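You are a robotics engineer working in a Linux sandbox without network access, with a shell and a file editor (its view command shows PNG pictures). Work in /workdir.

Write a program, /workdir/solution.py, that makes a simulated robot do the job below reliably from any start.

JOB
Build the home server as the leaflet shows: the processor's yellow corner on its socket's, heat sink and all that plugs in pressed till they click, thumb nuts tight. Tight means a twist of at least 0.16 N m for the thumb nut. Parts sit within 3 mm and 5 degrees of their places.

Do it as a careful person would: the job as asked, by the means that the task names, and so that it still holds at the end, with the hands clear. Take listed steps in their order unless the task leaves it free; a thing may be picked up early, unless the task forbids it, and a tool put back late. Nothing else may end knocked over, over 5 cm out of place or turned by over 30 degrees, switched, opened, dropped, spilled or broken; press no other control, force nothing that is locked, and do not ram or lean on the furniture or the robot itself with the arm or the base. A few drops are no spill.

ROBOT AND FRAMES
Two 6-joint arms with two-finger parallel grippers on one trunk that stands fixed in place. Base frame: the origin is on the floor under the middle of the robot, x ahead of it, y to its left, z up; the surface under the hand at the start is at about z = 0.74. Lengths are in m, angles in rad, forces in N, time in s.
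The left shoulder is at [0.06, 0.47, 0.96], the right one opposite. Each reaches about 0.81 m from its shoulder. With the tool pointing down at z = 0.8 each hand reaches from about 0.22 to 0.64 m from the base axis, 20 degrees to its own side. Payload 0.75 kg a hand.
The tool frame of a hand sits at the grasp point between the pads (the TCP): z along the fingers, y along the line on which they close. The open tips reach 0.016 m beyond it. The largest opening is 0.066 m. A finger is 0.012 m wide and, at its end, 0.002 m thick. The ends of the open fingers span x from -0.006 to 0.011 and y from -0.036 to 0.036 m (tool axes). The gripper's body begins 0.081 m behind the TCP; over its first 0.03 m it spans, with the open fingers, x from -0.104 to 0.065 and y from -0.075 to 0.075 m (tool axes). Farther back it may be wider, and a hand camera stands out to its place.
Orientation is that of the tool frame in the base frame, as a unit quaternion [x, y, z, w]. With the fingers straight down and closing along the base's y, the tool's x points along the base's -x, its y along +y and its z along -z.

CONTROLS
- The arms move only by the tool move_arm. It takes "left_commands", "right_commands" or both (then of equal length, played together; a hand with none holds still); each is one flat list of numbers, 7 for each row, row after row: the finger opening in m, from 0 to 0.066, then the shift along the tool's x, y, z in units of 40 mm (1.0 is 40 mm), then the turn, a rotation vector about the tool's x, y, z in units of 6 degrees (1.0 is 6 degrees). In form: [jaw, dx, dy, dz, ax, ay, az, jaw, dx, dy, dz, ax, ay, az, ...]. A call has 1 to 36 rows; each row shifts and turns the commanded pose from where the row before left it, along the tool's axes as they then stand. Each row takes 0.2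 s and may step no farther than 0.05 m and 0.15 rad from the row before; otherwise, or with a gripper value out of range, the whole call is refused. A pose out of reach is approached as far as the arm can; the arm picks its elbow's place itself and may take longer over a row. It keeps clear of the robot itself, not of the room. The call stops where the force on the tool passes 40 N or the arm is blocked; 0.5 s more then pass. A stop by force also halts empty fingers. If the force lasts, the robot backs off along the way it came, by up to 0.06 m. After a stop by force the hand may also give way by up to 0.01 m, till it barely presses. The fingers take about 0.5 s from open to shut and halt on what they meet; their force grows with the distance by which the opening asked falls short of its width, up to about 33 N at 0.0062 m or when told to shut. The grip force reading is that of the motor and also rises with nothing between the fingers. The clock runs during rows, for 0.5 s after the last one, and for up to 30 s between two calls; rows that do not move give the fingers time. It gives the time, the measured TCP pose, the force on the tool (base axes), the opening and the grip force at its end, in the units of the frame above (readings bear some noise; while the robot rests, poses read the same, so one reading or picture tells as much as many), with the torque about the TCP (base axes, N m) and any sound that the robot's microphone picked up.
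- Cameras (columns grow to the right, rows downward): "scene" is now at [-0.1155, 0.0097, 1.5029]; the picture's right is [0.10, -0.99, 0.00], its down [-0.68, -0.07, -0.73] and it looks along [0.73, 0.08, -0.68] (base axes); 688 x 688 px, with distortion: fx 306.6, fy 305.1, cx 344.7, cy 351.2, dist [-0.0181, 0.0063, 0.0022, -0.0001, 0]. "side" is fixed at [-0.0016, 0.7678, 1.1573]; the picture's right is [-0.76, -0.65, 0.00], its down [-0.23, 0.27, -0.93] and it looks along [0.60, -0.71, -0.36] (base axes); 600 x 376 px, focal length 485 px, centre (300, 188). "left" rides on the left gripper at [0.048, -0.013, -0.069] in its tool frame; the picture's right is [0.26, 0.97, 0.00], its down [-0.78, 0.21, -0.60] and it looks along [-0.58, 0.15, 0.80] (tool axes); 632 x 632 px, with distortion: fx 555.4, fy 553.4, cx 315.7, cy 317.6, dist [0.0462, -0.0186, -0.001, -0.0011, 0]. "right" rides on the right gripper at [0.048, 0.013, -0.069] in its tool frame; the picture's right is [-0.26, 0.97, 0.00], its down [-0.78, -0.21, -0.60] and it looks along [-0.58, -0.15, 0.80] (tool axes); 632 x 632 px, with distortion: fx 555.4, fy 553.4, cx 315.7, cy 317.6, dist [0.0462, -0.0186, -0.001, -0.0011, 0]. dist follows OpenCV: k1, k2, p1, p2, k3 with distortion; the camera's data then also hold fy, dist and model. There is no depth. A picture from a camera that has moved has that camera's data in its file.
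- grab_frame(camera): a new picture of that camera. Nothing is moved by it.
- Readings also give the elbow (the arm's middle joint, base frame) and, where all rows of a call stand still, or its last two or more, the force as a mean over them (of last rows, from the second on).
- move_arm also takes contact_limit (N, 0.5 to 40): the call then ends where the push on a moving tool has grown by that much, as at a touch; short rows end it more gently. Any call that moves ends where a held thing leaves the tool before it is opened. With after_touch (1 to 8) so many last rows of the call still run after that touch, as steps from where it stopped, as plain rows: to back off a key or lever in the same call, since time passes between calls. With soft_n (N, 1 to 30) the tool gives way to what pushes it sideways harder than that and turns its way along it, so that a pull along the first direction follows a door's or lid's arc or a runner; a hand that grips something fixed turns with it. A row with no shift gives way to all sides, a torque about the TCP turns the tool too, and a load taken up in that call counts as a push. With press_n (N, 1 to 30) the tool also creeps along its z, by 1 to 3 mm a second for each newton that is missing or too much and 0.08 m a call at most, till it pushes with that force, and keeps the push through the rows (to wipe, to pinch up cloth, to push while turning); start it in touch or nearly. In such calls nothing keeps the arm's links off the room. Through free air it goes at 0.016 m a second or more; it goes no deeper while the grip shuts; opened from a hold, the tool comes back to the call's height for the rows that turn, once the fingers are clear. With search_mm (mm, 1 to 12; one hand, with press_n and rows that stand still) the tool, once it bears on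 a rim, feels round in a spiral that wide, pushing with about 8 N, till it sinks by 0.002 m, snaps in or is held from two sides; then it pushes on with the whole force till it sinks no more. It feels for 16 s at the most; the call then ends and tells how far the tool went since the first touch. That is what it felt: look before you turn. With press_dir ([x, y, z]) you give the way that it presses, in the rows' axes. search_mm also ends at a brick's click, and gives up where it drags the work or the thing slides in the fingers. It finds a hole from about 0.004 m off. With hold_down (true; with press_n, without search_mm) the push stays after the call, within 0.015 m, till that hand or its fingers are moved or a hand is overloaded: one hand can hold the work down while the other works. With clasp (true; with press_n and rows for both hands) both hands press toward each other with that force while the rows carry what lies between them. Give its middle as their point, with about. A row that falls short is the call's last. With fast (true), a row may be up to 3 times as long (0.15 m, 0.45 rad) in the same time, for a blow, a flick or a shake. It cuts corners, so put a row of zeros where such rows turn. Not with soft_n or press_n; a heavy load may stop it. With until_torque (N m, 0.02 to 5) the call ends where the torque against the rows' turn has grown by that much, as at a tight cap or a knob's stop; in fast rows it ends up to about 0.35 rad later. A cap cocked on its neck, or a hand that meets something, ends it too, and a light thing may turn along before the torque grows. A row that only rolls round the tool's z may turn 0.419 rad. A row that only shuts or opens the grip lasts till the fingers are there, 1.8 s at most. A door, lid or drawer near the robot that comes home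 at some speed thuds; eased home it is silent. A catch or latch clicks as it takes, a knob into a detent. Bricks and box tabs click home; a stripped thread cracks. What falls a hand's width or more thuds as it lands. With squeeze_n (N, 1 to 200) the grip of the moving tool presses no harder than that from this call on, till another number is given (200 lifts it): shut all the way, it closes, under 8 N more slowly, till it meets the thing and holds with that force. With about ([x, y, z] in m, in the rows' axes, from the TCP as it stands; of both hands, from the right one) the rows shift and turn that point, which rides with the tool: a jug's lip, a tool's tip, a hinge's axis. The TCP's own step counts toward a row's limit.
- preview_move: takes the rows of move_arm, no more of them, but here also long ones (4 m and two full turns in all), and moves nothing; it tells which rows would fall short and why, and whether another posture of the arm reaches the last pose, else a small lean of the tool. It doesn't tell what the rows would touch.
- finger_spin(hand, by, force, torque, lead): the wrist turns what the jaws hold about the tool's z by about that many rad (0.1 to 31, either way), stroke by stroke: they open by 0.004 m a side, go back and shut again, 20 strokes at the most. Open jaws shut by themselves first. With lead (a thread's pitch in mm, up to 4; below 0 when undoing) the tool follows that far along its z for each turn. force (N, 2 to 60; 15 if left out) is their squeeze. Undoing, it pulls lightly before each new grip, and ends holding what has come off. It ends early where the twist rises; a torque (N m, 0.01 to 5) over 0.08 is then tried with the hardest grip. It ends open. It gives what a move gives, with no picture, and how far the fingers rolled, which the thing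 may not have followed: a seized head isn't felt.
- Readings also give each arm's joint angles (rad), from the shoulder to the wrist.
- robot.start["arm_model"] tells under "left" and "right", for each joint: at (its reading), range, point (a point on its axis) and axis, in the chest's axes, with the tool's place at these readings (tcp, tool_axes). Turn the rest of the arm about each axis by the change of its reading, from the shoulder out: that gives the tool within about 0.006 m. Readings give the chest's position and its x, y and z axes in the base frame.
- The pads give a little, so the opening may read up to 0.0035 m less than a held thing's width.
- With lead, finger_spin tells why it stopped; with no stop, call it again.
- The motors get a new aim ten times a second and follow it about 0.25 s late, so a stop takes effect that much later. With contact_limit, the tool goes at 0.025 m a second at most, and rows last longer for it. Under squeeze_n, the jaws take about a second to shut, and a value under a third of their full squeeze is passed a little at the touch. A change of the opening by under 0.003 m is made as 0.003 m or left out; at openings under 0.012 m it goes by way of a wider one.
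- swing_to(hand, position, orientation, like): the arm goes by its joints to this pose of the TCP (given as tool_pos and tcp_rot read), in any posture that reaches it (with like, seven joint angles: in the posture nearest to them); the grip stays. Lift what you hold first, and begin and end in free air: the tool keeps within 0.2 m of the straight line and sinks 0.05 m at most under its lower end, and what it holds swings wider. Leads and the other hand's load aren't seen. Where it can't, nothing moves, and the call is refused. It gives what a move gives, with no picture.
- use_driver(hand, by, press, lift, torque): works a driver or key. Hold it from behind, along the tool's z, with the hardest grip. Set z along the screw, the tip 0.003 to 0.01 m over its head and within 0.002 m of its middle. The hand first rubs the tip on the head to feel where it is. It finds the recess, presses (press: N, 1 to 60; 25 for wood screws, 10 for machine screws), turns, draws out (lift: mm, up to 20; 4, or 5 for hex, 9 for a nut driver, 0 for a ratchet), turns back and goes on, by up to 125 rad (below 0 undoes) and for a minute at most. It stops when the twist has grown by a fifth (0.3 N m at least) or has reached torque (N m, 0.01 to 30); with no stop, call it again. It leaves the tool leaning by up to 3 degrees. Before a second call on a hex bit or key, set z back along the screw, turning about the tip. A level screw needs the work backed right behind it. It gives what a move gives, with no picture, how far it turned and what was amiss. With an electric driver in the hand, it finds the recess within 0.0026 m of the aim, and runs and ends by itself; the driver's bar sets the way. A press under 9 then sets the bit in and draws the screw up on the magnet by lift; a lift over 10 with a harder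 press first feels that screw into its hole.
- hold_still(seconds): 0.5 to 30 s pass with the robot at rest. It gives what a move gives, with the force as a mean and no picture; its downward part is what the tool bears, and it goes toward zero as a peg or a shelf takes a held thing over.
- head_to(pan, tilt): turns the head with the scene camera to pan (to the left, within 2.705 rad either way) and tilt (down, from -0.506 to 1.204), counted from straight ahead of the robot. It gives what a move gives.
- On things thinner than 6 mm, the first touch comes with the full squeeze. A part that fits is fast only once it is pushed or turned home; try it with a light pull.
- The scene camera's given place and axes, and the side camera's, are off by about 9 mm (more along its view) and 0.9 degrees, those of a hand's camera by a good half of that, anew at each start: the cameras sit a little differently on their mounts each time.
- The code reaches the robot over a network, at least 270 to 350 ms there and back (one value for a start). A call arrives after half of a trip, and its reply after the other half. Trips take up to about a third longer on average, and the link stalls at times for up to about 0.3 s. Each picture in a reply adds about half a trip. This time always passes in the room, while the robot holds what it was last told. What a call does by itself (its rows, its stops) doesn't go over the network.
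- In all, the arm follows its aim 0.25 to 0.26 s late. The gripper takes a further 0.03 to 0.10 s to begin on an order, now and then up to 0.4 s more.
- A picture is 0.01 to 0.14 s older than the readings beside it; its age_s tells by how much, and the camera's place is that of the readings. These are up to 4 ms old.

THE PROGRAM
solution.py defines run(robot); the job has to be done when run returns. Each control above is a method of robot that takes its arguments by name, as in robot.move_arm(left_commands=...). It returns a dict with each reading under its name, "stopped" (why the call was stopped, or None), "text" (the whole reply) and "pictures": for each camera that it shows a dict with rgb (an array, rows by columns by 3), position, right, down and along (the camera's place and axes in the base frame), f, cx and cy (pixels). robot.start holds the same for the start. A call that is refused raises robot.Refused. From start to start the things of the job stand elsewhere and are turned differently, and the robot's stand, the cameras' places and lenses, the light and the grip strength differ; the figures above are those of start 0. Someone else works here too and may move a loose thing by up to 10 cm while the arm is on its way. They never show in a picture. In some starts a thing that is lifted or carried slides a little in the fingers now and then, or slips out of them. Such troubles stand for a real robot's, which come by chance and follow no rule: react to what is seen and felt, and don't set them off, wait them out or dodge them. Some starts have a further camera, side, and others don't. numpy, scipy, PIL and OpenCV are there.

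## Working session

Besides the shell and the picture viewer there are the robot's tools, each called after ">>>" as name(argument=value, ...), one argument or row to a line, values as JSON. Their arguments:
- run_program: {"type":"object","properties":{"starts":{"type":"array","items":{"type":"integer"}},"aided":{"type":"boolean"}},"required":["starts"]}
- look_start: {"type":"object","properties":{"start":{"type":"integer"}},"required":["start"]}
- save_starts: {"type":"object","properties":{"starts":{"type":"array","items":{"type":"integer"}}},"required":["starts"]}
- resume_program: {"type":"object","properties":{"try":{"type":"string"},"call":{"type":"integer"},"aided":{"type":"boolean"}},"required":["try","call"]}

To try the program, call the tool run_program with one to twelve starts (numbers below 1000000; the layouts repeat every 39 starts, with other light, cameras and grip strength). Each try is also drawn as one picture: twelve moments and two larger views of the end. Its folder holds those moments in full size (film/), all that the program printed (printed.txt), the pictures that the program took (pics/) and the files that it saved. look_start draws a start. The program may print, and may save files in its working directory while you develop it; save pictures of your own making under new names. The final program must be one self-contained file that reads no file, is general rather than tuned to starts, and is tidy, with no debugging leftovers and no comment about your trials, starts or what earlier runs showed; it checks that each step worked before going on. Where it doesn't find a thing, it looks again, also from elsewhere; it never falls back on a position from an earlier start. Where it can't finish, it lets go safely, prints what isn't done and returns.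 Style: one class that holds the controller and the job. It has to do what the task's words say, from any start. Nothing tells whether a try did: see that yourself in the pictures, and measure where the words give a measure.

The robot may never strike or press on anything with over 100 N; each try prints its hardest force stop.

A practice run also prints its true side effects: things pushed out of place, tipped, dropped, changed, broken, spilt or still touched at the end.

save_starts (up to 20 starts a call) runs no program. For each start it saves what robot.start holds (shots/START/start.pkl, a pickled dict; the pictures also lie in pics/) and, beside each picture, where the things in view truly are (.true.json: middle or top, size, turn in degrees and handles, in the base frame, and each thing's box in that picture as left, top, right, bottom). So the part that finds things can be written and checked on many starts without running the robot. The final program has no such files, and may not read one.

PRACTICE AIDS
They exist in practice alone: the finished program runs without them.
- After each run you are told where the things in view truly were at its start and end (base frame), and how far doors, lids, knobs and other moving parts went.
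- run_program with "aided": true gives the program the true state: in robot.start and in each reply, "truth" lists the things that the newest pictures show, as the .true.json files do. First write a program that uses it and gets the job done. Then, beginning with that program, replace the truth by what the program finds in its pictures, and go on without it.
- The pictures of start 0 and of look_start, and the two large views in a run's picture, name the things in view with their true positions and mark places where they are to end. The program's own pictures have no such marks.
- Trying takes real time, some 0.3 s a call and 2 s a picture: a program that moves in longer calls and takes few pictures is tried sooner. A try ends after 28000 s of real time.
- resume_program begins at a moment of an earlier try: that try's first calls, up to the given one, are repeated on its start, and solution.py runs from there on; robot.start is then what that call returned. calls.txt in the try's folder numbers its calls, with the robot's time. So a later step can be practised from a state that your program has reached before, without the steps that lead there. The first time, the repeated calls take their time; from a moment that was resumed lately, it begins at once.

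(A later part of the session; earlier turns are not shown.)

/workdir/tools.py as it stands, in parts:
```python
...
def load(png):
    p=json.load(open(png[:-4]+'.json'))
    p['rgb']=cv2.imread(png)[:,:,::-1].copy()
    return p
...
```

```bash
cd /workdir; cat src/c_vision.py; cat dev.py; cat tools.py
```

```text
# ---------------------------------------------------------------- seeing

def camera_pose(pic):
    u, _, vt = np.linalg.svd(np.c_[pic["right"], pic["down"], pic["along"]])
    return frame(pic["position"], u @ vt)


def pixels(pic, points):
    """Where points, given in the camera's frame, show in its picture."""
    depth = np.maximum(points[..., 2], 1e-3)
    x, y = np.clip(points[..., 0] / depth, -2, 2), np.clip(points[..., 1] / depth, -2, 2)
    k1, k2, p1, p2, k3 = pic.get("dist", np.zeros(5))
    r2 = np.minimum(x * x + y * y, 2.5)
    gain = 1 + r2 * (k1 + r2 * (k2 + r2 * k3))
    u = x * gain + 2 * p1 * x * y + p2 * (r2 + 2 * x * x)
    v = y * gain + p1 * (r2 + 2 * y * y) + 2 * p2 * x * y
    return np.stack([pic["f"] * u + pic["cx"], pic.get("fy", pic["f"]) * v + pic["cy"]], -1)


def sight_lines(pic, uv):
    lens = np.array([[pic["f"], 0, pic["cx"]], [0, pic.get("fy", pic["f"]), pic["cy"]], [0, 0, 1]])
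    flat = cv2.undistortPoints(np.asarray(uv, float).reshape(-1, 1, 2), lens,
                               np.asarray(pic.get("dist", np.zeros(5)), float)).reshape(-1, 2)
    return np.c_[flat, np.ones(len(flat))]


def solid(blocks, spacing=2.5):
    """A rigid model of boxes and upright rods, with points along the edges that are to be matched."""
    low = np.array([b["span"][0::2] for b in blocks], float) * MM
    high = np.array([b["span"][1::2] for b in blocks], float) * MM
    model = {"low": np.minimum(low, high), "high": np.maximum(low, high),
             "round": np.array([b["round"] for b in blocks]),
             "colour": np.array([b["colour"] for b in blocks], float),
             "trust": np.array([b["trust"] for b in blocks], float), "spacing": spacing}
    size = (model["high"] - model["low"]) / MM
    which, share, along = [], [], []
    for k in np.flatnonzero(model["trust"] > 0):
        if model["round"][k]:
            count = max(10, int(np.pi * size[k, 0] / spacing))
            a = np.arange(count) * 2 * np.pi / count
            for level in (0, 1):
                which.append(np.full(count, k))
                share.append(np.c_[0.5 + 0.5 * np.cos(a), 0.5 + 0.5 * np.sin(a), np.full(count, level)])
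                along.append(np.c_[-np.sin(a), np.cos(a), np.zeros(count)])
            continue
        for axis in range(3):
            count = int(size[k, axis] / spacing / (1 + size[k, axis] / 150) + 0.4)
            for corner in ((0, 0), (0, 1), (1, 0), (1, 1)) if count else ():
                row = np.insert(np.tile(np.array(corner, float), (count, 1)), axis,
                                (np.arange(count) + 0.5) / count, 1)
                which.append(np.full(count, k))
                share.append(row)
                along.append(np.tile(np.eye(3)[axis], (count, 1)))
    model["edges"] = [np.concatenate(part) for part in (which, share, along)] if which else None
    return model


def trace(scene, lines):
    """Depth and colour of what the sight lines meet first; scene lists (model, its pose in the camera)."""
    depth = np.full(len(lines), np.inf)
    colour = np.tile(np.array(TABLE, float), (len(lines), 1))
    for model, pose in scene:
        eye = inv(pose)[:3, 3].astype(np.float32)
        way = (lines @ pose[:3, :3]).astype(np.float32)
        way[np.abs(way) < 1e-7] = 1e-7
        ends = (np.stack([model["low"].min(0), model["high"].max(0)])[:, None] - eye) / way
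        some = np.flatnonzero(ends.min(0).max(1) < ends.max(0).min(1))
        if not len(some):
            continue
        way = way[some]
        low, high = (model["low"] - eye).astype(np.float32), (model["high"] - eye).astype(np.float32)
        enter, leave = [], []
        for axis in range(3):
            a, b = low[:, axis] / way[:, axis, None], high[:, axis] / way[:, axis, None]
            enter.append(np.minimum(a, b))
            leave.append(np.maximum(a, b))
        side_in, side_out = np.maximum(enter[0], enter[1]), np.minimum(leave[0], leave[1])
        rods = model["round"]
        if rods.any():
            middle, radius = (low[rods, :2] + high[rods, :2]) / 2, (high[rods, 0] - low[rods, 0]) / 2
            square = (way[:, :2] ** 2).sum(1)[:, None]
            miss = way[:, :1] * middle[:, 1] - way[:, 1:2] * middle[:, 0]
            room = radius ** 2 * square - miss ** 2
            half, nearest = np.sqrt(np.maximum(room, 0)) / square, way[:, :2] @ middle.T / square
            side_in[:, rods], side_out[:, rods] = np.where(room > 0, nearest - half, np.inf), nearest + half
        first = np.maximum(side_in, enter[2])
        first[(first >= np.minimum(side_out, leave[2])) | (first < 0.005)] = np.inf
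        k = first.argmin(1)
        rows = np.arange(len(k))
        front = first[rows, k] < depth[some]
        from_above = (enter[2][rows, k] >= side_in[rows, k]) & (way[:, 2] < 0)
        depth[some[front]] = first[rows, k][front]
        colour[some[front]] = (model["colour"][k] * np.where(from_above, 1.0, 0.62)[:, None])[front]
    return depth, colour


def outline(pic, model, pose, others=(), most=900):
    """The model's edge points that should show, each with its normal and the colour step across it."""
    which, share, along = model["edges"]
    eye = inv(pose)[:3, 3]
    for k in np.flatnonzero(model["round"] & (model["trust"] > 0)):
        size = model["high"][k] - model["low"][k]
        count = int(size[2] / MM / model["spacing"] / 1.5)
        away = eye[:2] - (model["low"][k, :2] + size[:2] / 2)
        if count and norm(away) > size[0]:
            for side in (-1, 1):
                a = np.arctan2(away[1], away[0]) + side * np.arccos(size[0] / 2 / norm(away))
                rim = np.tile([0.5 + 0.5 * np.cos(a), 0.5 + 0.5 * np.sin(a)], (count, 1))
                which = np.r_[which, np.full(count, k)]
                share = np.r_[share, np.c_[rim, (np.arange(count) + 0.5) / count]]
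                along = np.r_[along, np.tile([0.0, 0.0, 1.0], (count, 1))]
    points = model["low"][which] + share * (model["high"] - model["low"])[which]
    seen = carry(pose, points)
    uv = pixels(pic, seen)
    height, width = pic["rgb"].shape[:2]
    keep = (seen[:, 2] > 0.02) & (uv > 4).all(1) & (uv[:, 0] < width - 5) & (uv[:, 1] < height - 5)
    if "hidden" in pic:
        at = np.clip(uv.astype(int), 0, [width - 1, height - 1])
        keep &= seen[:, 2] < pic["hidden"][at[:, 1], at[:, 0]]
    keep = np.flatnonzero(keep)
    if len(keep) > 3 * most:
        keep = keep[np.random.default_rng(0).permutation(len(keep))[:3 * most]]
    which, share, points, seen, uv = which[keep], share[keep], points[keep], seen[keep], uv[keep]
    step = pixels(pic, seen + 1e-4 * along[keep] @ pose[:3, :3].T) - uv
    normal = np.c_[step[:, 1], -step[:, 0]] / np.maximum(np.linalg.norm(step, axis=1), 1e-9)[:, None]
    line, aside = seen / seen[:, 2:], np.c_[normal / pic["f"], np.zeros(len(uv))]
    scene = [(model, pose), *others]
    depth, colour = trace(scene, np.r_[line - 1.3 * aside, line + 1.3 * aside])
    depth, colour = depth.reshape(2, -1), colour.reshape(2, -1, 3)
    gap = (depth - seen[:, 2]) / seen[:, 2]
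    change = colour[1] - colour[0]
    shiny = np.isnan(change[:, 0])
    strength = np.where(shiny, 60, np.linalg.norm(np.nan_to_num(change), axis=1))
    free = trace(scene, line)[0] > seen[:, 2] * 0.994
    good = np.flatnonzero(free & (gap.min(0) > -0.03) & (np.abs(gap).min(0) < 0.05) & (strength > 15))
    return {"points": points[good], "normal": normal[good], "uv": uv[good], "which": which[good],
            "share": share[good], "shiny": shiny[good],
            "change": np.nan_to_num(change[good]) / strength[good, None],
            "weight": model["trust"][which[good]] * np.minimum(strength[good] / 60, 1)}


def smooth(pic, blur):
    """The picture, blurred and brought to a common brightness."""
    key = ("smooth", blur)
    if key not in pic:
        image = cv2.GaussianBlur(pic["rgb"].astype(np.float32), (0, 0), blur)
        pic[key] = image * (170 / max(float(np.percentile(image[::8, ::8], 92)), 40))
    return pic[key]


def edge_response(steps, edges):
    """How well colour steps (edges by places by 3) agree with those that the model expects."""
    size = np.linalg.norm(steps, axis=-1)
    agree = (steps * edges["change"][:, None]).sum(-1)
    agree = agree - 0.4 * np.sqrt(np.maximum(size ** 2 - agree ** 2, 0))
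    return np.maximum(np.where(edges["shiny"][:, None], 0.8 * size, agree), 0)


def candidates(pic, edges, reach, blur):
    """Offsets along each normal at which the picture has a fitting edge, and their worth (0 to 1)."""
    ticks = np.arange(-reach - 2, reach + 3, dtype=np.float32)
    at = (edges["uv"][:, None] + ticks[None, :, None] * edges["normal"][:, None]).astype(np.float32)
    tangent = (edges["normal"][:, None, ::-1] * [1, -1]).astype(np.float32)
    image = smooth(pic, blur)
    values = sum(cv2.remap(image, at + k * tangent, None, cv2.INTER_LINEAR, borderMode=cv2.BORDER_REPLICATE)
                 for k in (-1.5, 0, 1.5)) / 3
    response = edge_response((values[:, 2:] - values[:, :-2]) / 2, edges)
    before, here, after = response[:, :-2], response[:, 1:-1], response[:, 2:]
    peak = (here > before) & (here >= after)
    offset = ticks[2:-2] + np.where(peak, (after - before) / np.maximum(4 * here - 2 * before - 2 * after, 1e-6), 0)
    return offset, peak * here ** 2 / (here ** 2 + (4.0 / max(blur, 1)) ** 2)


def pixel_rates(pic, pose, edges):
    """How far each edge point moves along its normal for a small twist of the model in its own frame."""
    seen = carry(pose, edges["points"])
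    n = edges["normal"] * pic["f"] / seen[:, 2:]
    push = np.c_[n, -(n * seen[:, :2]).sum(1) / seen[:, 2]] @ pose[:3, :3]
    return np.c_[push, np.cross(edges["points"], push)]


def fit(pic, model, pose, doubt, others=(), reaches=(8, 4, 2)):
    """Draws a model onto the picture's edges from a guess whose errors have the covariance doubt.

    Gives the pose in the camera, the information that the picture holds on it, and the share of edges found."""
    guess, belief = pose, np.linalg.inv(doubt)
    found = {"pose": pose, "info": np.zeros((6, 6)), "share": 0.0, "count": 0}
    for reach in reaches:
        edges = outline(pic, model, pose, others)
        if len(edges["uv"]) < 8:
            return found
        offset, worth = candidates(pic, edges, reach + 1, 0.8 if reach < 6 else 1.3)
        rates = pixel_rates(pic, pose, edges)
        drift, move = untwist(inv(guess) @ pose), np.zeros(6)
        for spread in np.geomspace(max(reach / 2, 0.7), max(reach / 6, 0.6), 6):
            near = worth * np.exp(-0.5 * ((offset - (rates @ move)[:, None]) / spread) ** 2)
            total = near.sum(1)
            aim = (near * offset).sum(1) / np.maximum(total, 1e-9)
            weight = edges["weight"] * total / (total + 0.25) / (1.5 * spread) ** 2
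            info = rates.T @ (weight[:, None] * rates)
            move = np.linalg.solve(info + belief, rates.T @ (weight * aim) - belief @ drift)
        pose = pose @ twist(move)
        hit = (worth * (np.abs(offset - (rates @ move)[:, None]) < 1.2)).max(1)
        found = {"pose": pose, "info": info, "count": float(hit @ edges["weight"]), "edges": edges, "hit": hit,
                 "share": float(hit @ edges["weight"] / edges["weight"].sum())}
    return found


def gradients(pic, blur):
    key = ("gradients", blur)
    if key not in pic:
        image = smooth(pic, blur)
        pic[key] = np.stack([cv2.Sobel(image, -1, *order, ksize=3) / 8 for order in ((1, 0), (0, 1))], 2)
    return pic[key]


def agreement(pic, edges, uv, blur):
    """The share of edges found with the edge points put at uv (edges by guesses by 2), for each guess."""
    height, width = pic["rgb"].shape[:2]
    at = np.clip(np.rint(uv).astype(np.int32), 0, [width - 1, height - 1])
    both = gradients(pic, blur)[at[..., 1], at[..., 0]]
    normal = edges["normal"].astype(np.float32)[:, None, :, None]
    across = both[:, :, 0] * normal[:, :, 0] + both[:, :, 1] * normal[:, :, 1]
    lengthwise = both[:, :, 0] * normal[:, :, 1] - both[:, :, 1] * normal[:, :, 0]
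    response = np.maximum(edge_response(across, edges) - 0.7 * np.linalg.norm(lengthwise, axis=-1), 0)
    return edges["weight"] @ (response / (response + 8.0 / blur)) / edges["weight"].sum()


def seek(pic, model, pose, doubt, others=(), tries=2500, keep=3):
    """Like fit, for a guess that may be many pixels off: tries poses drawn from the doubt and fits the best."""
    edges = outline(pic, model, pose, others)
    if len(edges["uv"]) < 8:
        return fit(pic, model, pose, doubt, others)
    random = np.random.default_rng(1)
    few = random.permutation(len(edges["uv"]))[:140]
    edges = {key: value[few] for key, value in edges.items()}
    root = np.linalg.cholesky(doubt)
    base = pixels(pic, carry(pose, edges["points"]))
    rates = np.stack([pixels(pic, carry(pose @ twist(0.05 * column), edges["points"])) - base
                      for column in root.T], 1) / 0.05
    spread = np.sqrt((rates ** 2).sum(1).mean())
    if spread < 2.5:
        return fit(pic, model, pose, doubt, others)
    draws, shrink = random.standard_normal((tries, 6)) * 1.15, 1.0
    draws[0] = 0
    for blur in [b for b in (6.0, 3.5) if b < spread / 2.5] + [2.0]:
        score = agreement(pic, edges, base[:, None] + np.einsum("gk,ekc->egc", draws, rates), blur)
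        best = draws[np.argsort(0.002 * (draws ** 2).sum(1) - score)[:25]]
        shrink = min(shrink * 0.6, 1.5 * blur / spread)
        draws = np.repeat(best, tries // 50, 0) + shrink * random.standard_normal((25 * (tries // 50), 6))
        draws[:25] = best
    starts = []
    for draw in best:
        if len(starts) < keep and all(np.abs(np.einsum("k,ekc->ec", draw - s, rates)).mean() > 2.5 for s in starts):
            starts.append(draw)
    fits = [fit(pic, model, pose @ twist(root @ draw), doubt, others, (8, 3)) for draw in starts]
    winner = max(fits, key=lambda found: found["share"])
    return fit(pic, model, winner["pose"], doubt, others, (3, 2))
import numpy as np, pickle, time
from scipy.spatial.transform import Rotation as R
D=np.diag([-1.,1,-1])
def Rz(d): return R.from_euler('z',d,degrees=True).as_matrix()
def Ry(d): return R.from_euler('y',d,degrees=True).as_matrix()
def Rx(d): return R.from_euler('x',d,degrees=True).as_matrix()
class Dev:
    def __init__(s,robot):
        s.r=robot; s.st=robot.start; s.log=[]; s.jaw={k:s.st[k+'_finger_gap'] for k in('left','right')}
        s.jaw={k:min(v,0.066) for k,v in s.jaw.items()}
        s.n=0
    def pose(s,side):
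        return np.array(s.st[side+'_tool_pos']),R.from_quat(s.st[side+'_tcp_rot']).as_matrix()
    def call(s,name,**k):
        r=getattr(s.r,name)(**k)
        if 't' in r: s.st=r
        s.log.append((name,k,{a:b for a,b in r.items() if a!='pictures'}))
        return r
    def rows(s,side,p,Rm,jaw,step=0.04,start=None):
        p0,R0=s.pose(side) if start is None else start; R0=R.from_matrix(R0); p=np.array(p,float)
        rv=(R0.inv()*R.from_matrix(Rm)).as_rotvec()
        n=min(34,int(max(np.linalg.norm(p-p0)/step,np.linalg.norm(rv)/0.13))+1)
        rows=[]
        for i in range(n):
            Ri=R0*R.from_rotvec(rv*i/n)
            rows+=[jaw]+list(Ri.inv().apply((p-p0)/n)/0.04)+list(np.degrees(rv/n)/6)
        return [float(x) for x in rows]
    def go(s,side,p,Rm,jaw=None,step=0.04,still=0,**k):
        if jaw is not None: s.jaw[side]=jaw
        rows=s.rows(side,p,Rm,s.jaw[side],step)+[s.jaw[side],0,0,0,0,0,0]*still
        r=s.call('move_arm',**{side+'_commands':rows},**k)
        q,Q=s.pose(side)
        print(side,'go',np.round(p,4),'err mm',np.round((q-p)*1000,1),'deg',np.round(np.degrees(R.from_matrix(Q@Rm.T).as_rotvec()),1),'F',r[side+'_force'],'gap',r[side+'_finger_gap'],r['stopped'] or '',[ (a,b) for a,b in r.items() if 'reach' in a or 'sound' in a or 'hear' in a])
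        return r
    def grip(s,side,jaw,**k):
        s.jaw[side]=jaw
        r=s.call('move_arm',**{side+'_commands':[jaw,0,0,0,0,0,0]*2},**k)
        print(side,'grip',jaw,r[side+'_finger_gap'],r[side+'_grip_force'])
        return r
    def pic(s,cam,tag=''):
        r=s.r.grab_frame(camera=cam); p=r['pictures'][cam]
        p=dict(p); p['cam']=cam; p['tag']=tag; p['truth']=r.get('truth'); p['st']={a:b for a,b in s.st.items() if a not in('pictures','text','truth')}
        pickle.dump(p,open('p%03d.pkl'%s.n,'wb')); s.n+=1
        return p
    def done(s): pickle.dump(s.log,open('log.pkl','wb'))
def thing(robot,name,k=0): return [t for t in robot.start['truth'] if t['name']==name][k]
def view(side,target,dist,yaw,tilt):
    """tool pose whose camera looks at target from dist"""
    Rm=Rz(yaw)@Ry(-tilt)@D
    sg=1 if side=='left' else -1
    c=np.array([0.048,-0.013*sg,-0.069]); a=np.array([-0.58,0.15*sg,0.8])
    return np.array(target)-Rm@(c+a*dist),Rm
class Dev2(Dev):
    """tracks the commanded pose"""
    def __init__(s,robot):
        super().__init__(robot); s.cmd={k:s.pose(k) for k in('left','right')}
    def path(s,side,pts,jaw=None,quiet=False,step=0.04,**k):
        if jaw is not None: s.jaw[side]=jaw
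        rows=[]
        for p,Rm in pts:
            rows+=s.rows(side,p,Rm,s.jaw[side],step,s.cmd[side]); s.cmd[side]=(np.array(p,float),Rm)
        r=s.call('move_arm',**{side+'_commands':rows},**k)
        s.log[-1]+=(dict(s.cmd),)
        if not quiet: s.show(side)
        return r
    def show(s,side,tag=''):
        q,Q=s.pose(side); p,Rm=s.cmd[side]; r=s.st
        print(tag,'t',r['t'],'cmd',np.round(p*1000,1),'at',np.round(q*1000,1),'err',np.round((q-p)*1000,1),np.round(np.degrees(R.from_matrix(Q@Rm.T).as_rotvec()),1),'F',r[side+'_force'],r['stopped'] or '')
import numpy as np, cv2, json, pickle, glob, os
def load(png):
    p=json.load(open(png[:-4]+'.json'))
    p['rgb']=cv2.imread(png)[:,:,::-1].copy()
    return p
def camT(p):
    Rm=np.c_[p['right'],p['down'],p['along']]
    u,_,vt=np.linalg.svd(Rm)
    T=np.eye(4); T[:3,:3]=u@vt; T[:3,3]=p['position']; return T
def proj(p,P,T=None):
    T=camT(p) if T is None else T
    Q=(np.asarray(P,float)-T[:3,3])@T[:3,:3]
    x=Q[...,0]/Q[...,2]; y=Q[...,1]/Q[...,2]
    k1,k2,p1,p2,k3=p.get('dist',[0]*5)
    r2=x*x+y*y; s=1+r2*(k1+r2*(k2+r2*k3))
    xd=x*s+2*p1*x*y+p2*(r2+2*x*x); yd=y*s+p1*(r2+2*y*y)+2*p2*x*y
    return np.stack([p['f']*xd+p['cx'],p.get('fy',p['f'])*yd+p['cy']],-1)
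def rays(p,uv):
    K=np.array([[p['f'],0,p['cx']],[0,p.get('fy',p['f']),p['cy']],[0,0,1]])
    n=cv2.undistortPoints(np.asarray(uv,float).reshape(-1,1,2),K,np.array(p.get('dist',[0]*5),float)).reshape(-1,2)
    return np.c_[n,np.ones(len(n))]
def onplane(p,uv,z,T=None):
    T=camT(p) if T is None else T
    d=rays(p,uv)@T[:3,:3].T
    return T[:3,3]+d*((z-T[2,3])/d[:,2])[:,None]
def top(p,z,x0,x1,y0,y1,res,T=None):
    xs=np.arange(x1,x0,-res); ys=np.arange(y1,y0,-res)
    X,Y=np.meshgrid(xs,ys,indexing='ij')
    uv=proj(p,np.stack([X,Y,np.full_like(X,z)],-1),T).astype(np.float32)
    return cv2.remap(p['rgb'],uv[...,0],uv[...,1],cv2.INTER_CUBIC)
def save(name,rgb): cv2.imwrite('/workdir/v/'+name+'.png',np.ascontiguousarray(rgb[:,:,::-1]))
def grid(ims,n):
    h=max(i.shape[0] for i in ims); w=max(i.shape[1] for i in ims)
    ims=[np.pad(i,((0,h-i.shape[0]),(0,w-i.shape[1]),(0,0))) for i in ims]
    while len(ims)%n: ims.append(np.zeros_like(ims[0]))
    return np.vstack([np.hstack(ims[i:i+n]) for i in range(0,len(ims),n)])
def pk(run,n): return pickle.load(open(glob.glob(f'/workdir/runs/{run:03d}_*/p{n:03d}.pkl')[0],'rb'))
def lab(im,t):
    im=im.copy(); cv2.putText(im,str(t),(5,22),0,0.7,(255,255,0),2); return im
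def bright(im,g=0.7): return (255*(im/255.)**g).astype(np.uint8)
def crop(im,x,y,w,h,k,g=0.5):
    c=cv2.resize(bright(im[y:y+h,x:x+w],g),None,fx=k,fy=k,interpolation=cv2.INTER_CUBIC)
    for u in range((x+19)//20*20,x+w,20): cv2.putText(c,str(u),(int((u-x+.5)*k),10),0,0.35,(255,255,0)); cv2.line(c,(int((u-x+.5)*k),0),(int((u-x+.5)*k),14),(255,255,0))
    for v in range((y+19)//20*20,y+h,20): cv2.putText(c,str(v),(0,int((v-y+.5)*k)),0,0.35,(255,255,0)); cv2.line(c,(0,int((v-y+.5)*k)),(14,int((v-y+.5)*k)),(255,255,0))
    return c
def plan(p,T,z,x0,x1,y0,y1,res=0.25,g=0.6,step=10):
    """view of plane z (mm, body frame; T = camera in body) with a mm grid"""
    xs=np.arange(x0,x1,res); ys=np.arange(y1,y0,-res)
    X,Y=np.meshgrid(xs,ys)
    uv=proj(p,np.stack([X,Y,np.full_like(X,z)],-1)/1000,T).astype(np.float32)
    im=bright(cv2.remap(p['rgb'],uv[...,0],uv[...,1],cv2.INTER_CUBIC),g)
    for x in range(int(np.ceil(x0/step))*step,int(x1),step):
        u=int(round((x-x0)/res)); cv2.putText(im,str(x),(u-8,10),0,0.33,(255,255,0))
        for y in range(int(np.ceil(y0/step))*step,int(y1),step):
            v=int(round((y1-y)/res)); cv2.drawMarker(im,(u,v),(255,0,0),0,3)
    for y in range(int(np.ceil(y0/step))*step,int(y1),step): cv2.putText(im,str(y),(0,int(round((y1-y)/res))+3),0,0.33,(255,255,0))
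    return im
```

```bash
cd /workdir; cat m2.py m3.py m4.py m5.py; cat solution.py
```

```text
# parametric measuring of models from many pictures
from tools import *
exec(open('src/a_geom.py').read()); TABLE=(135,150,155); exec(open('src/c_vision.py').read())
import scipy.sparse as sp
def box(x0,x1,y0,y1,z0,z1,colour,trust=1.0,round=False): return dict(span=(x0,x1,y0,y1,z0,z1),colour=colour,trust=trust,round=round)
def rod(x,y,r,z0,z1,colour,trust=1.0): return box(x-r,x+r,y-r,y+r,z0,z1,colour,trust,True)
SHINY=(np.nan,)*3
def pdoubt(pose,mm,deg,mm2=0):
    "doubt of body pose from camera errors: rotation about a point near the camera"
    A=adj(inv(pose)); return A@np.diag([(mm*MM)**2]*3+[(deg*DEG)**2]*3)@A.T
def adj(T):
    R_=T[:3,:3]; t=T[:3,3]; S=np.array([[0,-t[2],t[1]],[t[2],0,-t[0]],[-t[1],t[0],0]])
    return np.block([[R_,S@R_],[np.zeros((3,3)),R_]])
def draw(pic,f,k=1,g=0.6):
    im=cv2.resize(bright(pic['rgb'],g),None,fx=k,fy=k,interpolation=cv2.INTER_CUBIC)
    if 'edges' in f:
        uv=pixels(pic,carry(f['pose'],f['edges']['points']))
        for (u,v),h in zip(uv,f['hit']): cv2.circle(im,(int(((u+.5)*k-.5)*16),int(((v+.5)*k-.5)*16)),14,(0,255,255) if h>0.4 else (255,0,0),-1,cv2.LINE_AA,4)
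    return im
def fingermask(pic):
    side=pic['cam']; m=np.full((632,632),9,np.float32)
    for poly in ([(0,222),(182,190),(182,255),(5,640),(0,640)],[(545,278),(640,330),(640,640),(575,640),(512,328)]):
        poly=np.array(poly)
        if side=='right': poly=np.c_[632-poly[:,0],poly[:,1]-10]
        cv2.fillConvexPoly(m,poly.astype(np.int32),0)
    pic['hidden']=cv2.erode(m,np.ones((17,17)))
def bundle(make,par,free,pics,poses,reaches=(6,4,3,2,2),spacing=2.0,sig=3.0):
    par=dict(par); poses=list(poses); par0=dict(par)
    for reach in reaches:
        M=solid(make(par),spacing); dl=[];
        for k in free:
            q=dict(par); q[k]+=0.01; N=make(q)
            lo=np.array([b['span'][0::2] for b in N],float)*MM; hi=np.array([b['span'][1::2] for b in N],float)*MM
            dl.append(((np.minimum(lo,hi)-M['low'])/0.01,(np.maximum(lo,hi)-M['high'])/0.01))
        Js=[];offs=[];wor=[];ws=[]
        n=len(free)+6*len(pics)
        for i,(p,T) in enumerate(zip(pics,poses)):
            e=outline(p,M,T,most=5000)
            o,w=candidates(p,e,reach+1,0.8); r=pixel_rates(p,T,e)
            J=np.zeros((len(r),n)); J[:,len(free)+6*i:len(free)+6*i+6]=r
            for j,(a,b) in enumerate(dl): J[:,j]=(r[:,:3]*(a[e['which']]*(1-e['share'])+b[e['which']]*e['share'])).sum(1)
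            Js.append(sp.csr_matrix(J));offs.append(o);wor.append(w);ws.append(e['weight'])
        J=sp.vstack(Js).tocsr();o=np.vstack(offs);w=np.vstack(wor);ew=np.concatenate(ws);x=np.zeros(n)
        P=np.diag([1/sig**2]*len(free)+([1/.05**2]*3+[1/.1**2]*3)*len(pics))
        for spread in np.geomspace(max(reach/2,.7),max(reach/6,.6),10):
            near=w*np.exp(-.5*((o-(J@x)[:,None])/spread)**2); tot=near.sum(1); aim=(near*o).sum(1)/np.maximum(tot,1e-9)
            W=ew*tot/(tot+.25)/spread**2
            H=(J.T@sp.diags(W)@J).toarray()+P
            x=np.linalg.solve(H,J.T@(W*aim))
        for j,k in enumerate(free): par[k]+=x[j]
        poses=[T@twist(x[len(free)+6*i:len(free)+6*i+6]) for i,T in enumerate(poses)]
    sd=np.sqrt(np.diag(np.linalg.inv(H)))
    print(', '.join('%s=%.2f(%.2f)'%(k,par[k],sd[j]) for j,k in enumerate(free)))
    print('rms',np.sqrt(np.average((aim-J@x)**2,weights=W)),'found',np.average(tot>0.3,weights=ew))
    return par,poses
exec(open('/workdir/src/b_arm.py').read())
np.set_printoptions(suppress=True,linewidth=200,precision=2)
def reading(st,side): return frame(st[side+'_tool_pos'],Rotation.from_quat(st[side+'_tcp_rot']).as_matrix())
from m2 import *
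BL=(42,44,46);GR=(60,135,90)
par=dict(pz=8,bz=14,bx=94,by=84,px=103,py=83,pr=3,sx=-52,sy=-38,sh=22,sz=18,fz=21,fw=3.5,fl=10,pinx=32,pinr=1.6,pinz=34,ux=-77,uy=44,uw=5,ul=8.5,uz=22,
 d1=-45,d2=-16.5,d3=12,d4=40.5,dy=42.5,dl=38.5,dw=6.8,dz=49,dd=8.5,dt=3,dbw=4,dbz=21,
 cx=74,cy=43,nx=66,ny=-38,cl=34.5,cw=5.8,cz=32,cd=8,ct=3,cbw=3.2,cbz=21,m1=9.5,m2=37,my=-38,ml=37.5,mw=5.8,mz=28,md=8,mt=3,mbw=3.2,mbz=20)
def make(p):
    g=type('o',(),p)
    B=[box(-115,115,-95,95,0,g.pz,(75,75,82)),box(-g.bx,g.bx,-g.by,g.by,g.bz-2,g.bz,GR)]
    for sx in(-1,1):
        B.append(rod(g.sx+sx*g.pinx,g.sy,g.pinr,g.bz,g.pinz,SHINY,0.5))
        for sy in(-1,1):
            B.append(rod(sx*g.px,sy*g.py,g.pr,g.pz,140,SHINY,0.6))
            B.append(box(g.sx+sx*g.sh,g.sx+sx*(g.sh-g.fw),g.sy+sy*g.sh,g.sy+sy*(g.sh-g.fl),g.sz,g.fz,(78,74,74)))
            B.append(box(g.sx+sx*g.sh,g.sx+sx*(g.sh-g.fl),g.sy+sy*g.sh,g.sy+sy*(g.sh-g.fw),g.sz,g.fz,(78,74,74)))
    B.append(box(g.sx-g.sh,g.sx+g.sh,g.sy-g.sh,g.sy+g.sh,g.bz,g.sz,(78,74,74)))
    B.append(box(g.ux-g.uw,g.ux+g.uw,g.uy-g.ul,g.uy+g.ul,g.bz,g.uz,SHINY,0.5))
    for x,y,k in [(g.d1,g.dy,'d'),(g.d2,g.dy,'d'),(g.d3,g.dy,'d'),(g.d4,g.dy,'d'),(g.cx,g.cy,'c'),(g.nx,g.ny,'c'),(g.m1,g.my,'m'),(g.m2,g.my,'m')]:
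        l,w,z,d,t,bw,bz=[p[k+a] for a in('l','w','z','d','t','bw','bz')]
        B.append(box(x-bw,x+bw,y-l+t,y+l-t,g.bz,bz,BL))
        for s in(-1,1):
            B.append(box(x-w,x+w,y+s*l,y+s*(l-t),g.bz,z,BL))
            for u in(-1,1): B.append(box(x+u*w,x+u*(w-t),y+s*l,y+s*(l-d),g.bz,z,BL))
    return B
if __name__=='__main__':
    Tc=frame([0.404,-0.019,0.74],rot('z',-89*DEG))
    pics=[pk(4,i) for i in (0,3,4,5,6,14,15,16,17)]+[pk(6,i) for i in range(17)]
    M=solid(make(par)); poses=[]; ims=[]; use=[]
    import time
    for p in pics:
        fingermask(p); T=inv(camera_pose(p))@Tc; t=time.time()
        f=seek(p,M,T,pdoubt(T,8,2)); print(round(f['share'],2),round(f['count']),round(time.time()-t,2),np.round(untwist(T@inv(f['pose']))/([MM]*3+[DEG]*3),1))
        if f['share']>0.3: poses.append(f['pose']); use.append(p)
    par,poses=bundle(make,par,list(par),use,poses,(8,6,6,4,4,3,2,2))
    M=solid(make(par)); fs=[fit(p,M,T,pdoubt(T,8,2)) for p,T in zip(use,poses)]
    print([round(f['share'],2) for f in fs])
    pickle.dump((par,poses),open('ch.pkl','wb'))
    save('m',grid([draw(use[i],fs[i]) for i in (0,1,10,14,20,23)],3))
from m2 import *
WOOD=(190,165,115); HOLD=(170,145,100)
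par=dict(tx=130,ty=155,tz=10,tw=4,tcx=0,tcy=0,hx=-65,hy=-100,hw=25,hl=25,hz=34,ex=38,ey=7,ez=7,nr=12,nz=16,nh=3,n1x=90,n2x=30,n1y=-60,n2y=-120,cw=18,cz=20,cz0=16,pw=12,
 gw=6,gl=3.5,gd=7,gz=18,ugz=18,mz=40,nwz=65,ctz=70,dz=110,bz=46,z0=10,mk=6,bz0=12)
def make(p):
    g=type('o',(),p)
    B=[box(g.tcx-g.tx+2,g.tcx+g.tx-2,g.tcy-g.ty+2,g.tcy+g.ty-2,0,4,WOOD,0)]
    for s in(-1,1):
        B.append(box(g.tcx+s*g.tx,g.tcx+s*(g.tx-g.tw),g.tcy-g.ty+6,g.tcy+g.ty-6,0,g.tz,WOOD,0.5))
        B.append(box(g.tcx-g.tx+6,g.tcx+g.tx-6,g.tcy+s*g.ty,g.tcy+s*(g.ty-g.tw),0,g.tz,WOOD,0.5))
    B.append(box(g.hx-g.hw,g.hx+g.hw,g.hy-g.hl,g.hy+g.hl,4,g.hz,(140,70,28)))
    B.append(box(g.hx-g.ex,g.hx+g.ex,g.hy-g.ey,g.hy+g.ey,4,g.ez,(170,90,40)))
    for x in(g.n1x,g.n2x):
        for y in(g.n1y,g.n2y):
            B.append(rod(x,y,g.nr,4,g.nz,(170,135,35))); B.append(rod(x,y,g.nh,g.nz-1,g.nz+0.05,(50,38,8)))
    B.append(box(90-g.cw,90+g.cw,-g.cw,g.cw,g.cz0,g.cz,(150,155,160)))
    B.append(box(90-g.pw,90+g.pw,-g.pw,g.pw,4,g.cz0,HOLD))
    for x,y,t,l,z,c in [(-90,0,2.5,34,g.mz,(110,70,150)),(-50,0,2.5,34,g.mz,(110,70,150)),(-10,0,2.5,31,g.nwz,(55,140,140)),(30,0,2.5,31,g.ctz,(205,208,200)),
        (30,95,3.5,35,g.dz,(70,100,185)),(-10,95,3.5,35,g.dz,(190,70,70)),(-50,95,3.5,35,g.dz,(165,168,172)),(-90,95,3.5,35,g.dz,(215,185,55)),(90,95,4,9,g.bz,(215,120,55))]:
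        B.append(box(x-t,x+t,y-l,y+l,g.z0 if l>10 else g.bz0,z,c))
        if l>10: B.append(box(x-t-.1,x+t+.1,y-l-.1,y-l+g.mk,z-g.mk,z+.1,(70,70,75)))
        h=g.gz if l>10 else g.ugz
        for s in(-1,1):
            B.append(box(x-t-g.gl,x+t+g.gl,y+s*(l+g.gl),y+s*(l+.4),4,h,HOLD,0.6))
            for u in(-1,1): B.append(box(x+u*(t+g.gl),x+u*(t+.4),y+s*(l+g.gl),y+s*(l+g.gl-g.gd),4,h,HOLD,0.6))
    return B
if __name__=='__main__':
    Tc=frame([0.4,0.26,0.74],rot('z',-90*DEG))
    pics=[pk(4,i) for i in range(18,26)]+[pk(4,i) for i in (3,4,6)]+[pk(6,i) for i in (5,6,7)]
    M=solid(make(par)); poses=[]; use=[]
    for p in pics:
        fingermask(p); T=inv(camera_pose(p))@Tc
        f=seek(p,M,T,pdoubt(T,8,2)); print(round(f['share'],2),round(f['count']),np.round(untwist(T@inv(f['pose']))/([MM]*3+[DEG]*3),1))
        if f['share']>0.25: poses.append(f['pose']); use.append(p)
    par,poses=bundle(make,par,[k for k in par if k not in('dz','gw')],use,poses,(12,10,8,8,6,6,4,4,3,2,2))
    M=solid(make(par)); fs=[fit(p,M,T,pdoubt(T,8,2)) for p,T in zip(use,poses)]
    print([round(f['share'],2) for f in fs])
    pickle.dump((par,poses),open('tr.pkl','wb'))
    save('m',grid([draw(use[i],fs[i]) for i in (0,1,4,7,8,11)],3))
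from m2 import *
WOOD=(190,165,115); GLASS=(140,135,108)
par=dict(tx=130,ty=150,tz=12,tw=3.5,tcx=0,tcy=40,cz=22,hx=102,hy=82,hr=4,gx=30,gy=6,gz=44,ry=45,rx=95,rw=5,tr=7,tty=148,t0=-90,t1=-30,t2=30,t3=90,bore=3.5,gcx=0,gcy=0,rcy=0)
def make(p):
    g=type('o',(),p)
    B=[box(g.tcx-g.tx+2,g.tcx+g.tx-2,g.tcy-g.ty+2,g.tcy+g.ty-2,0,4,WOOD,0)]
    for s in(-1,1):
        B.append(box(g.tcx+s*g.tx,g.tcx+s*(g.tx-g.tw),g.tcy-g.ty+6,g.tcy+g.ty-6,0,g.tz,WOOD,0.5))
        B.append(box(g.tcx-g.tx+6,g.tcx+g.tx-6,g.tcy+s*g.ty,g.tcy+s*(g.ty-g.tw),0,g.tz,WOOD,0.5))
        for u in(-1,1): B.append(rod(s*g.hx,u*g.hy,g.hr,g.cz-1,g.cz+0.05,WOOD))
        B.append(box(-g.rx,g.rx,g.rcy+s*g.ry-g.rw,g.rcy+s*g.ry+g.rw,18,18.01,WOOD,0))
    B.append(box(-115,115,-95,95,g.cz-0.3,g.cz,GLASS))
    B.append(box(g.gcx-g.gx,g.gcx+g.gx,g.gcy-g.gy,g.gcy+g.gy,g.cz,g.gz,SHINY))
    for x in (g.t0,g.t1,g.t2,g.t3):
        B.append(rod(x,g.tty,g.tr,4,122,(60,60,62))); B.append(rod(x,g.tty,g.bore,121,122.05,(10,10,10)))
    return B
if __name__=='__main__':
    Tc=frame([0.357,-0.302,0.74],rot('z',-90*DEG))
    pics=[pk(4,i) for i in range(7,13)]+[pk(6,22)]
    M=solid(make(par)); poses=[]; use=[]
    for p in pics:
        fingermask(p); T=inv(camera_pose(p))@Tc
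        f=seek(p,M,T,pdoubt(T,8,2)); print(round(f['share'],2),round(f['count']),np.round(untwist(T@inv(f['pose']))/([MM]*3+[DEG]*3),1))
        if f['share']>0.2: poses.append(f['pose']); use.append(p)
    par,poses=bundle(make,par,[k for k in par if k[0]!='r'],use,poses,(14,12,10,8,8,6,6,4,4,3,2,2))
    M=solid(make(par)); fs=[fit(p,M,T,pdoubt(T,8,2)) for p,T in zip(use,poses)]
    print([round(f['share'],2) for f in fs])
    save('m',grid([draw(use[i],fs[i],g=0.9) for i in (0,2,5)]+[plan(use[0],inv(fs[0]['pose']),18,-140,140,-130,150,0.45,0.9,20)],2))
import sys; sys.path.insert(0,'/workdir')
from dev import *
np.set_printoptions(suppress=True,linewidth=200)
def run(robot):
    d=Dev2(robot); t0=time.time()
    c=np.array(thing(robot,'server chassis')['centre']); c[2]=0.74
    d.path('right',[([0.35,-0.35,1.05],D)])
    P=c+[-0.04,0.03,0.17]; Rm=Ry(-10)@D
    d.path('left',[(P+[0,0,0.1],Rm)])
    d.path('left',[(P,Rm)])
    for i in range(5): d.call('hold_still',seconds=1.0); d.show('left','hold')
    d.pic('left','rest')
    for ax in range(3):
        p=P.copy()
        for k in [1]*5+[-1]*10+[1]*5:
            p=p.copy(); p[ax]+=k*0.001
            d.path('left',[(p,Rm)]); d.pic('left','step%d'%ax)
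    print('dither')
    rng=np.random.default_rng(0)
    for amp in (0.012,0.006,0):
      for i in range(4):
        p=P+rng.uniform(-0.03,0.03,3)*[1,1,0.3]
        pts=[(p,Rm)]
        for j in range(8):
            a=amp*(1-j/8); pts.append((p+a*(-1)**j*np.array([0.7,0.7,1]),Rm))
        d.path('left',pts+[(p,Rm)]); d.pic('left','dither')
    print(time.time()-t0)
    d.done()
```

View /workdir/start0/pics/000_scene.png

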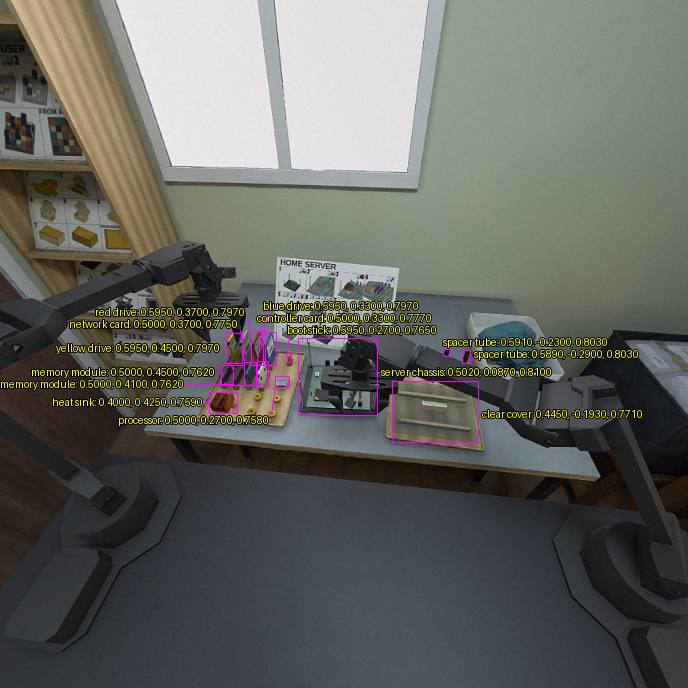

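```bash
cd /workdir; ls shots/0 shots/0/pics v | head -80; python3 -c "
import json
for t in json.load(open('shots/0/pics/000_scene.true.json')): print(t)
"; python3 -c "
import pickle
s=pickle.load(open('shots/0/start.pkl','rb')); print(s['text']); print(s['arm_model'])"
```

```text
shots/0:
pics
start.pkl

shots/0/pics:
000_left.json
000_left.png
000_left.true.json
000_right.json
000_right.png
000_right.true.json
000_scene.json
000_scene.png
000_scene.true.json
000_side.json
000_side.png
000_side.true.json

v:
m.png
m2.png
m3.png
time_s
things
t: 0.0
left_tool_pos: [0.3887, 0.3419, 1.0362]
left_tcp_rot: [0.002, 1.0, 0.004, -0.009]
left_force: [0.0, 0.1, 0.0]
left_moment: [-0.03, -0.06, -0.01]
left_finger_gap: 0.0661
left_grip_force: 0.0
left_joint angles: [0.37, -0.007, 0.0, 1.658, 0.002, 1.51, 0.367]
left_elbow: [0.1139, 0.449, 1.2601]
right_tool_pos: [0.2861, 0.0168, 0.9546]
right_tcp_rot: [-0.004, 1.0, -0.01, -0.005]
right_force: [0.2, -0.3, 0.7]
right_moment: [-0.01, 0.02, -0.05]
right_finger_gap: 0.0661
right_grip_force: 0.2
right_joint angles: [1.136, 0.714, 0.0, 0.836, 0.002, 1.614, 1.127]
right_elbow: [0.162, -0.251, 1.148]
chest position: [0.0001, -0.0, 0.9601]
chest axes: [[1.0, -0.0004, 0.0], [0.0004, 1.0, 0.0], [0.0, 0.0, 1.0]]
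head pan, tilt: [0.105, 0.754]
{'left': {'at': [0.37071, -0.00628, 0.0, 1.65876, 0.00105, 1.51023, 0.36722], 'range': [[-3.05433, 3.05433], [-1.81514, 1.22173], [0.0, 0.0], [0.03491, 3.10669], [-3.05433, 3.05433], [-1.8326, 2.19911], [-3.05433, 3.05433]], 'point': [[0.06, 0.47, -0.048], [0.06, 0.47, 0.0], [0.06, 0.47, 0.0], [0.1137, 0.4491, 0.3004], [0.2995, 0.3769, 0.2841], [0.3924, 0.3408, 0.2759], [0.3903, 0.3415, 0.1712]], 'axis': [[0.0, 0.0, -1.0], [0.3623, 0.9321, 0.0], [0.0, 0.0, 0.0], [0.3623, 0.9321, 0.0], [-0.929, 0.3611, 0.0815], [0.3622, 0.9321, -0.0011], [0.02, -0.0066, 0.9998]], 'slides': [False, False, False, False, False, False, False], 'tcp': [0.3885, 0.3421, 0.0762], 'tool_axes': [[-0.9998, 0.0026, 0.0192], [0.0027, 1.0, 0.0065], [-0.0192, 0.0066, -0.9998]]}, 'right': {'at': [1.13551, 0.71419, 0.0, 0.83549, 0.00157, 1.61513, 1.12678], 'range': [[-3.05433, 3.05433], [-1.81514, 1.22173], [0.0, 0.0], [0.03491, 3.10669], [-3.05433, 3.05433], [-1.8326, 2.19911], [-3.05433, 3.05433]], 'point': [[0.06, -0.47, -0.0481], [0.06, -0.47, 0.0], [0.06, -0.47, 0.0], [0.1618, -0.251, 0.1877], [0.2461, -0.0697, 0.1919], [0.2883, 0.021, 0.194], [0.2871, 0.0188, 0.0893]], 'axis': [[0.0, 0.0, 1.0], [-0.9068, 0.4216, 0.0], [0.0, 0.0, 0.0], [-0.9068, 0.4216, 0.0], [0.4215, 0.9066, 0.0212], [-0.9068, 0.4216, 0.0015], [-0.0111, -0.0203, -0.9997]], 'slides': [False, False, False, False, False, False, False], 'tcp': [0.2861, 0.0169, -0.0056], 'tool_axes': [[-0.9999, -0.008, 0.0105], [-0.0082, 0.9998, -0.0202], [-0.0103, -0.0203, -0.9997]]}}
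```

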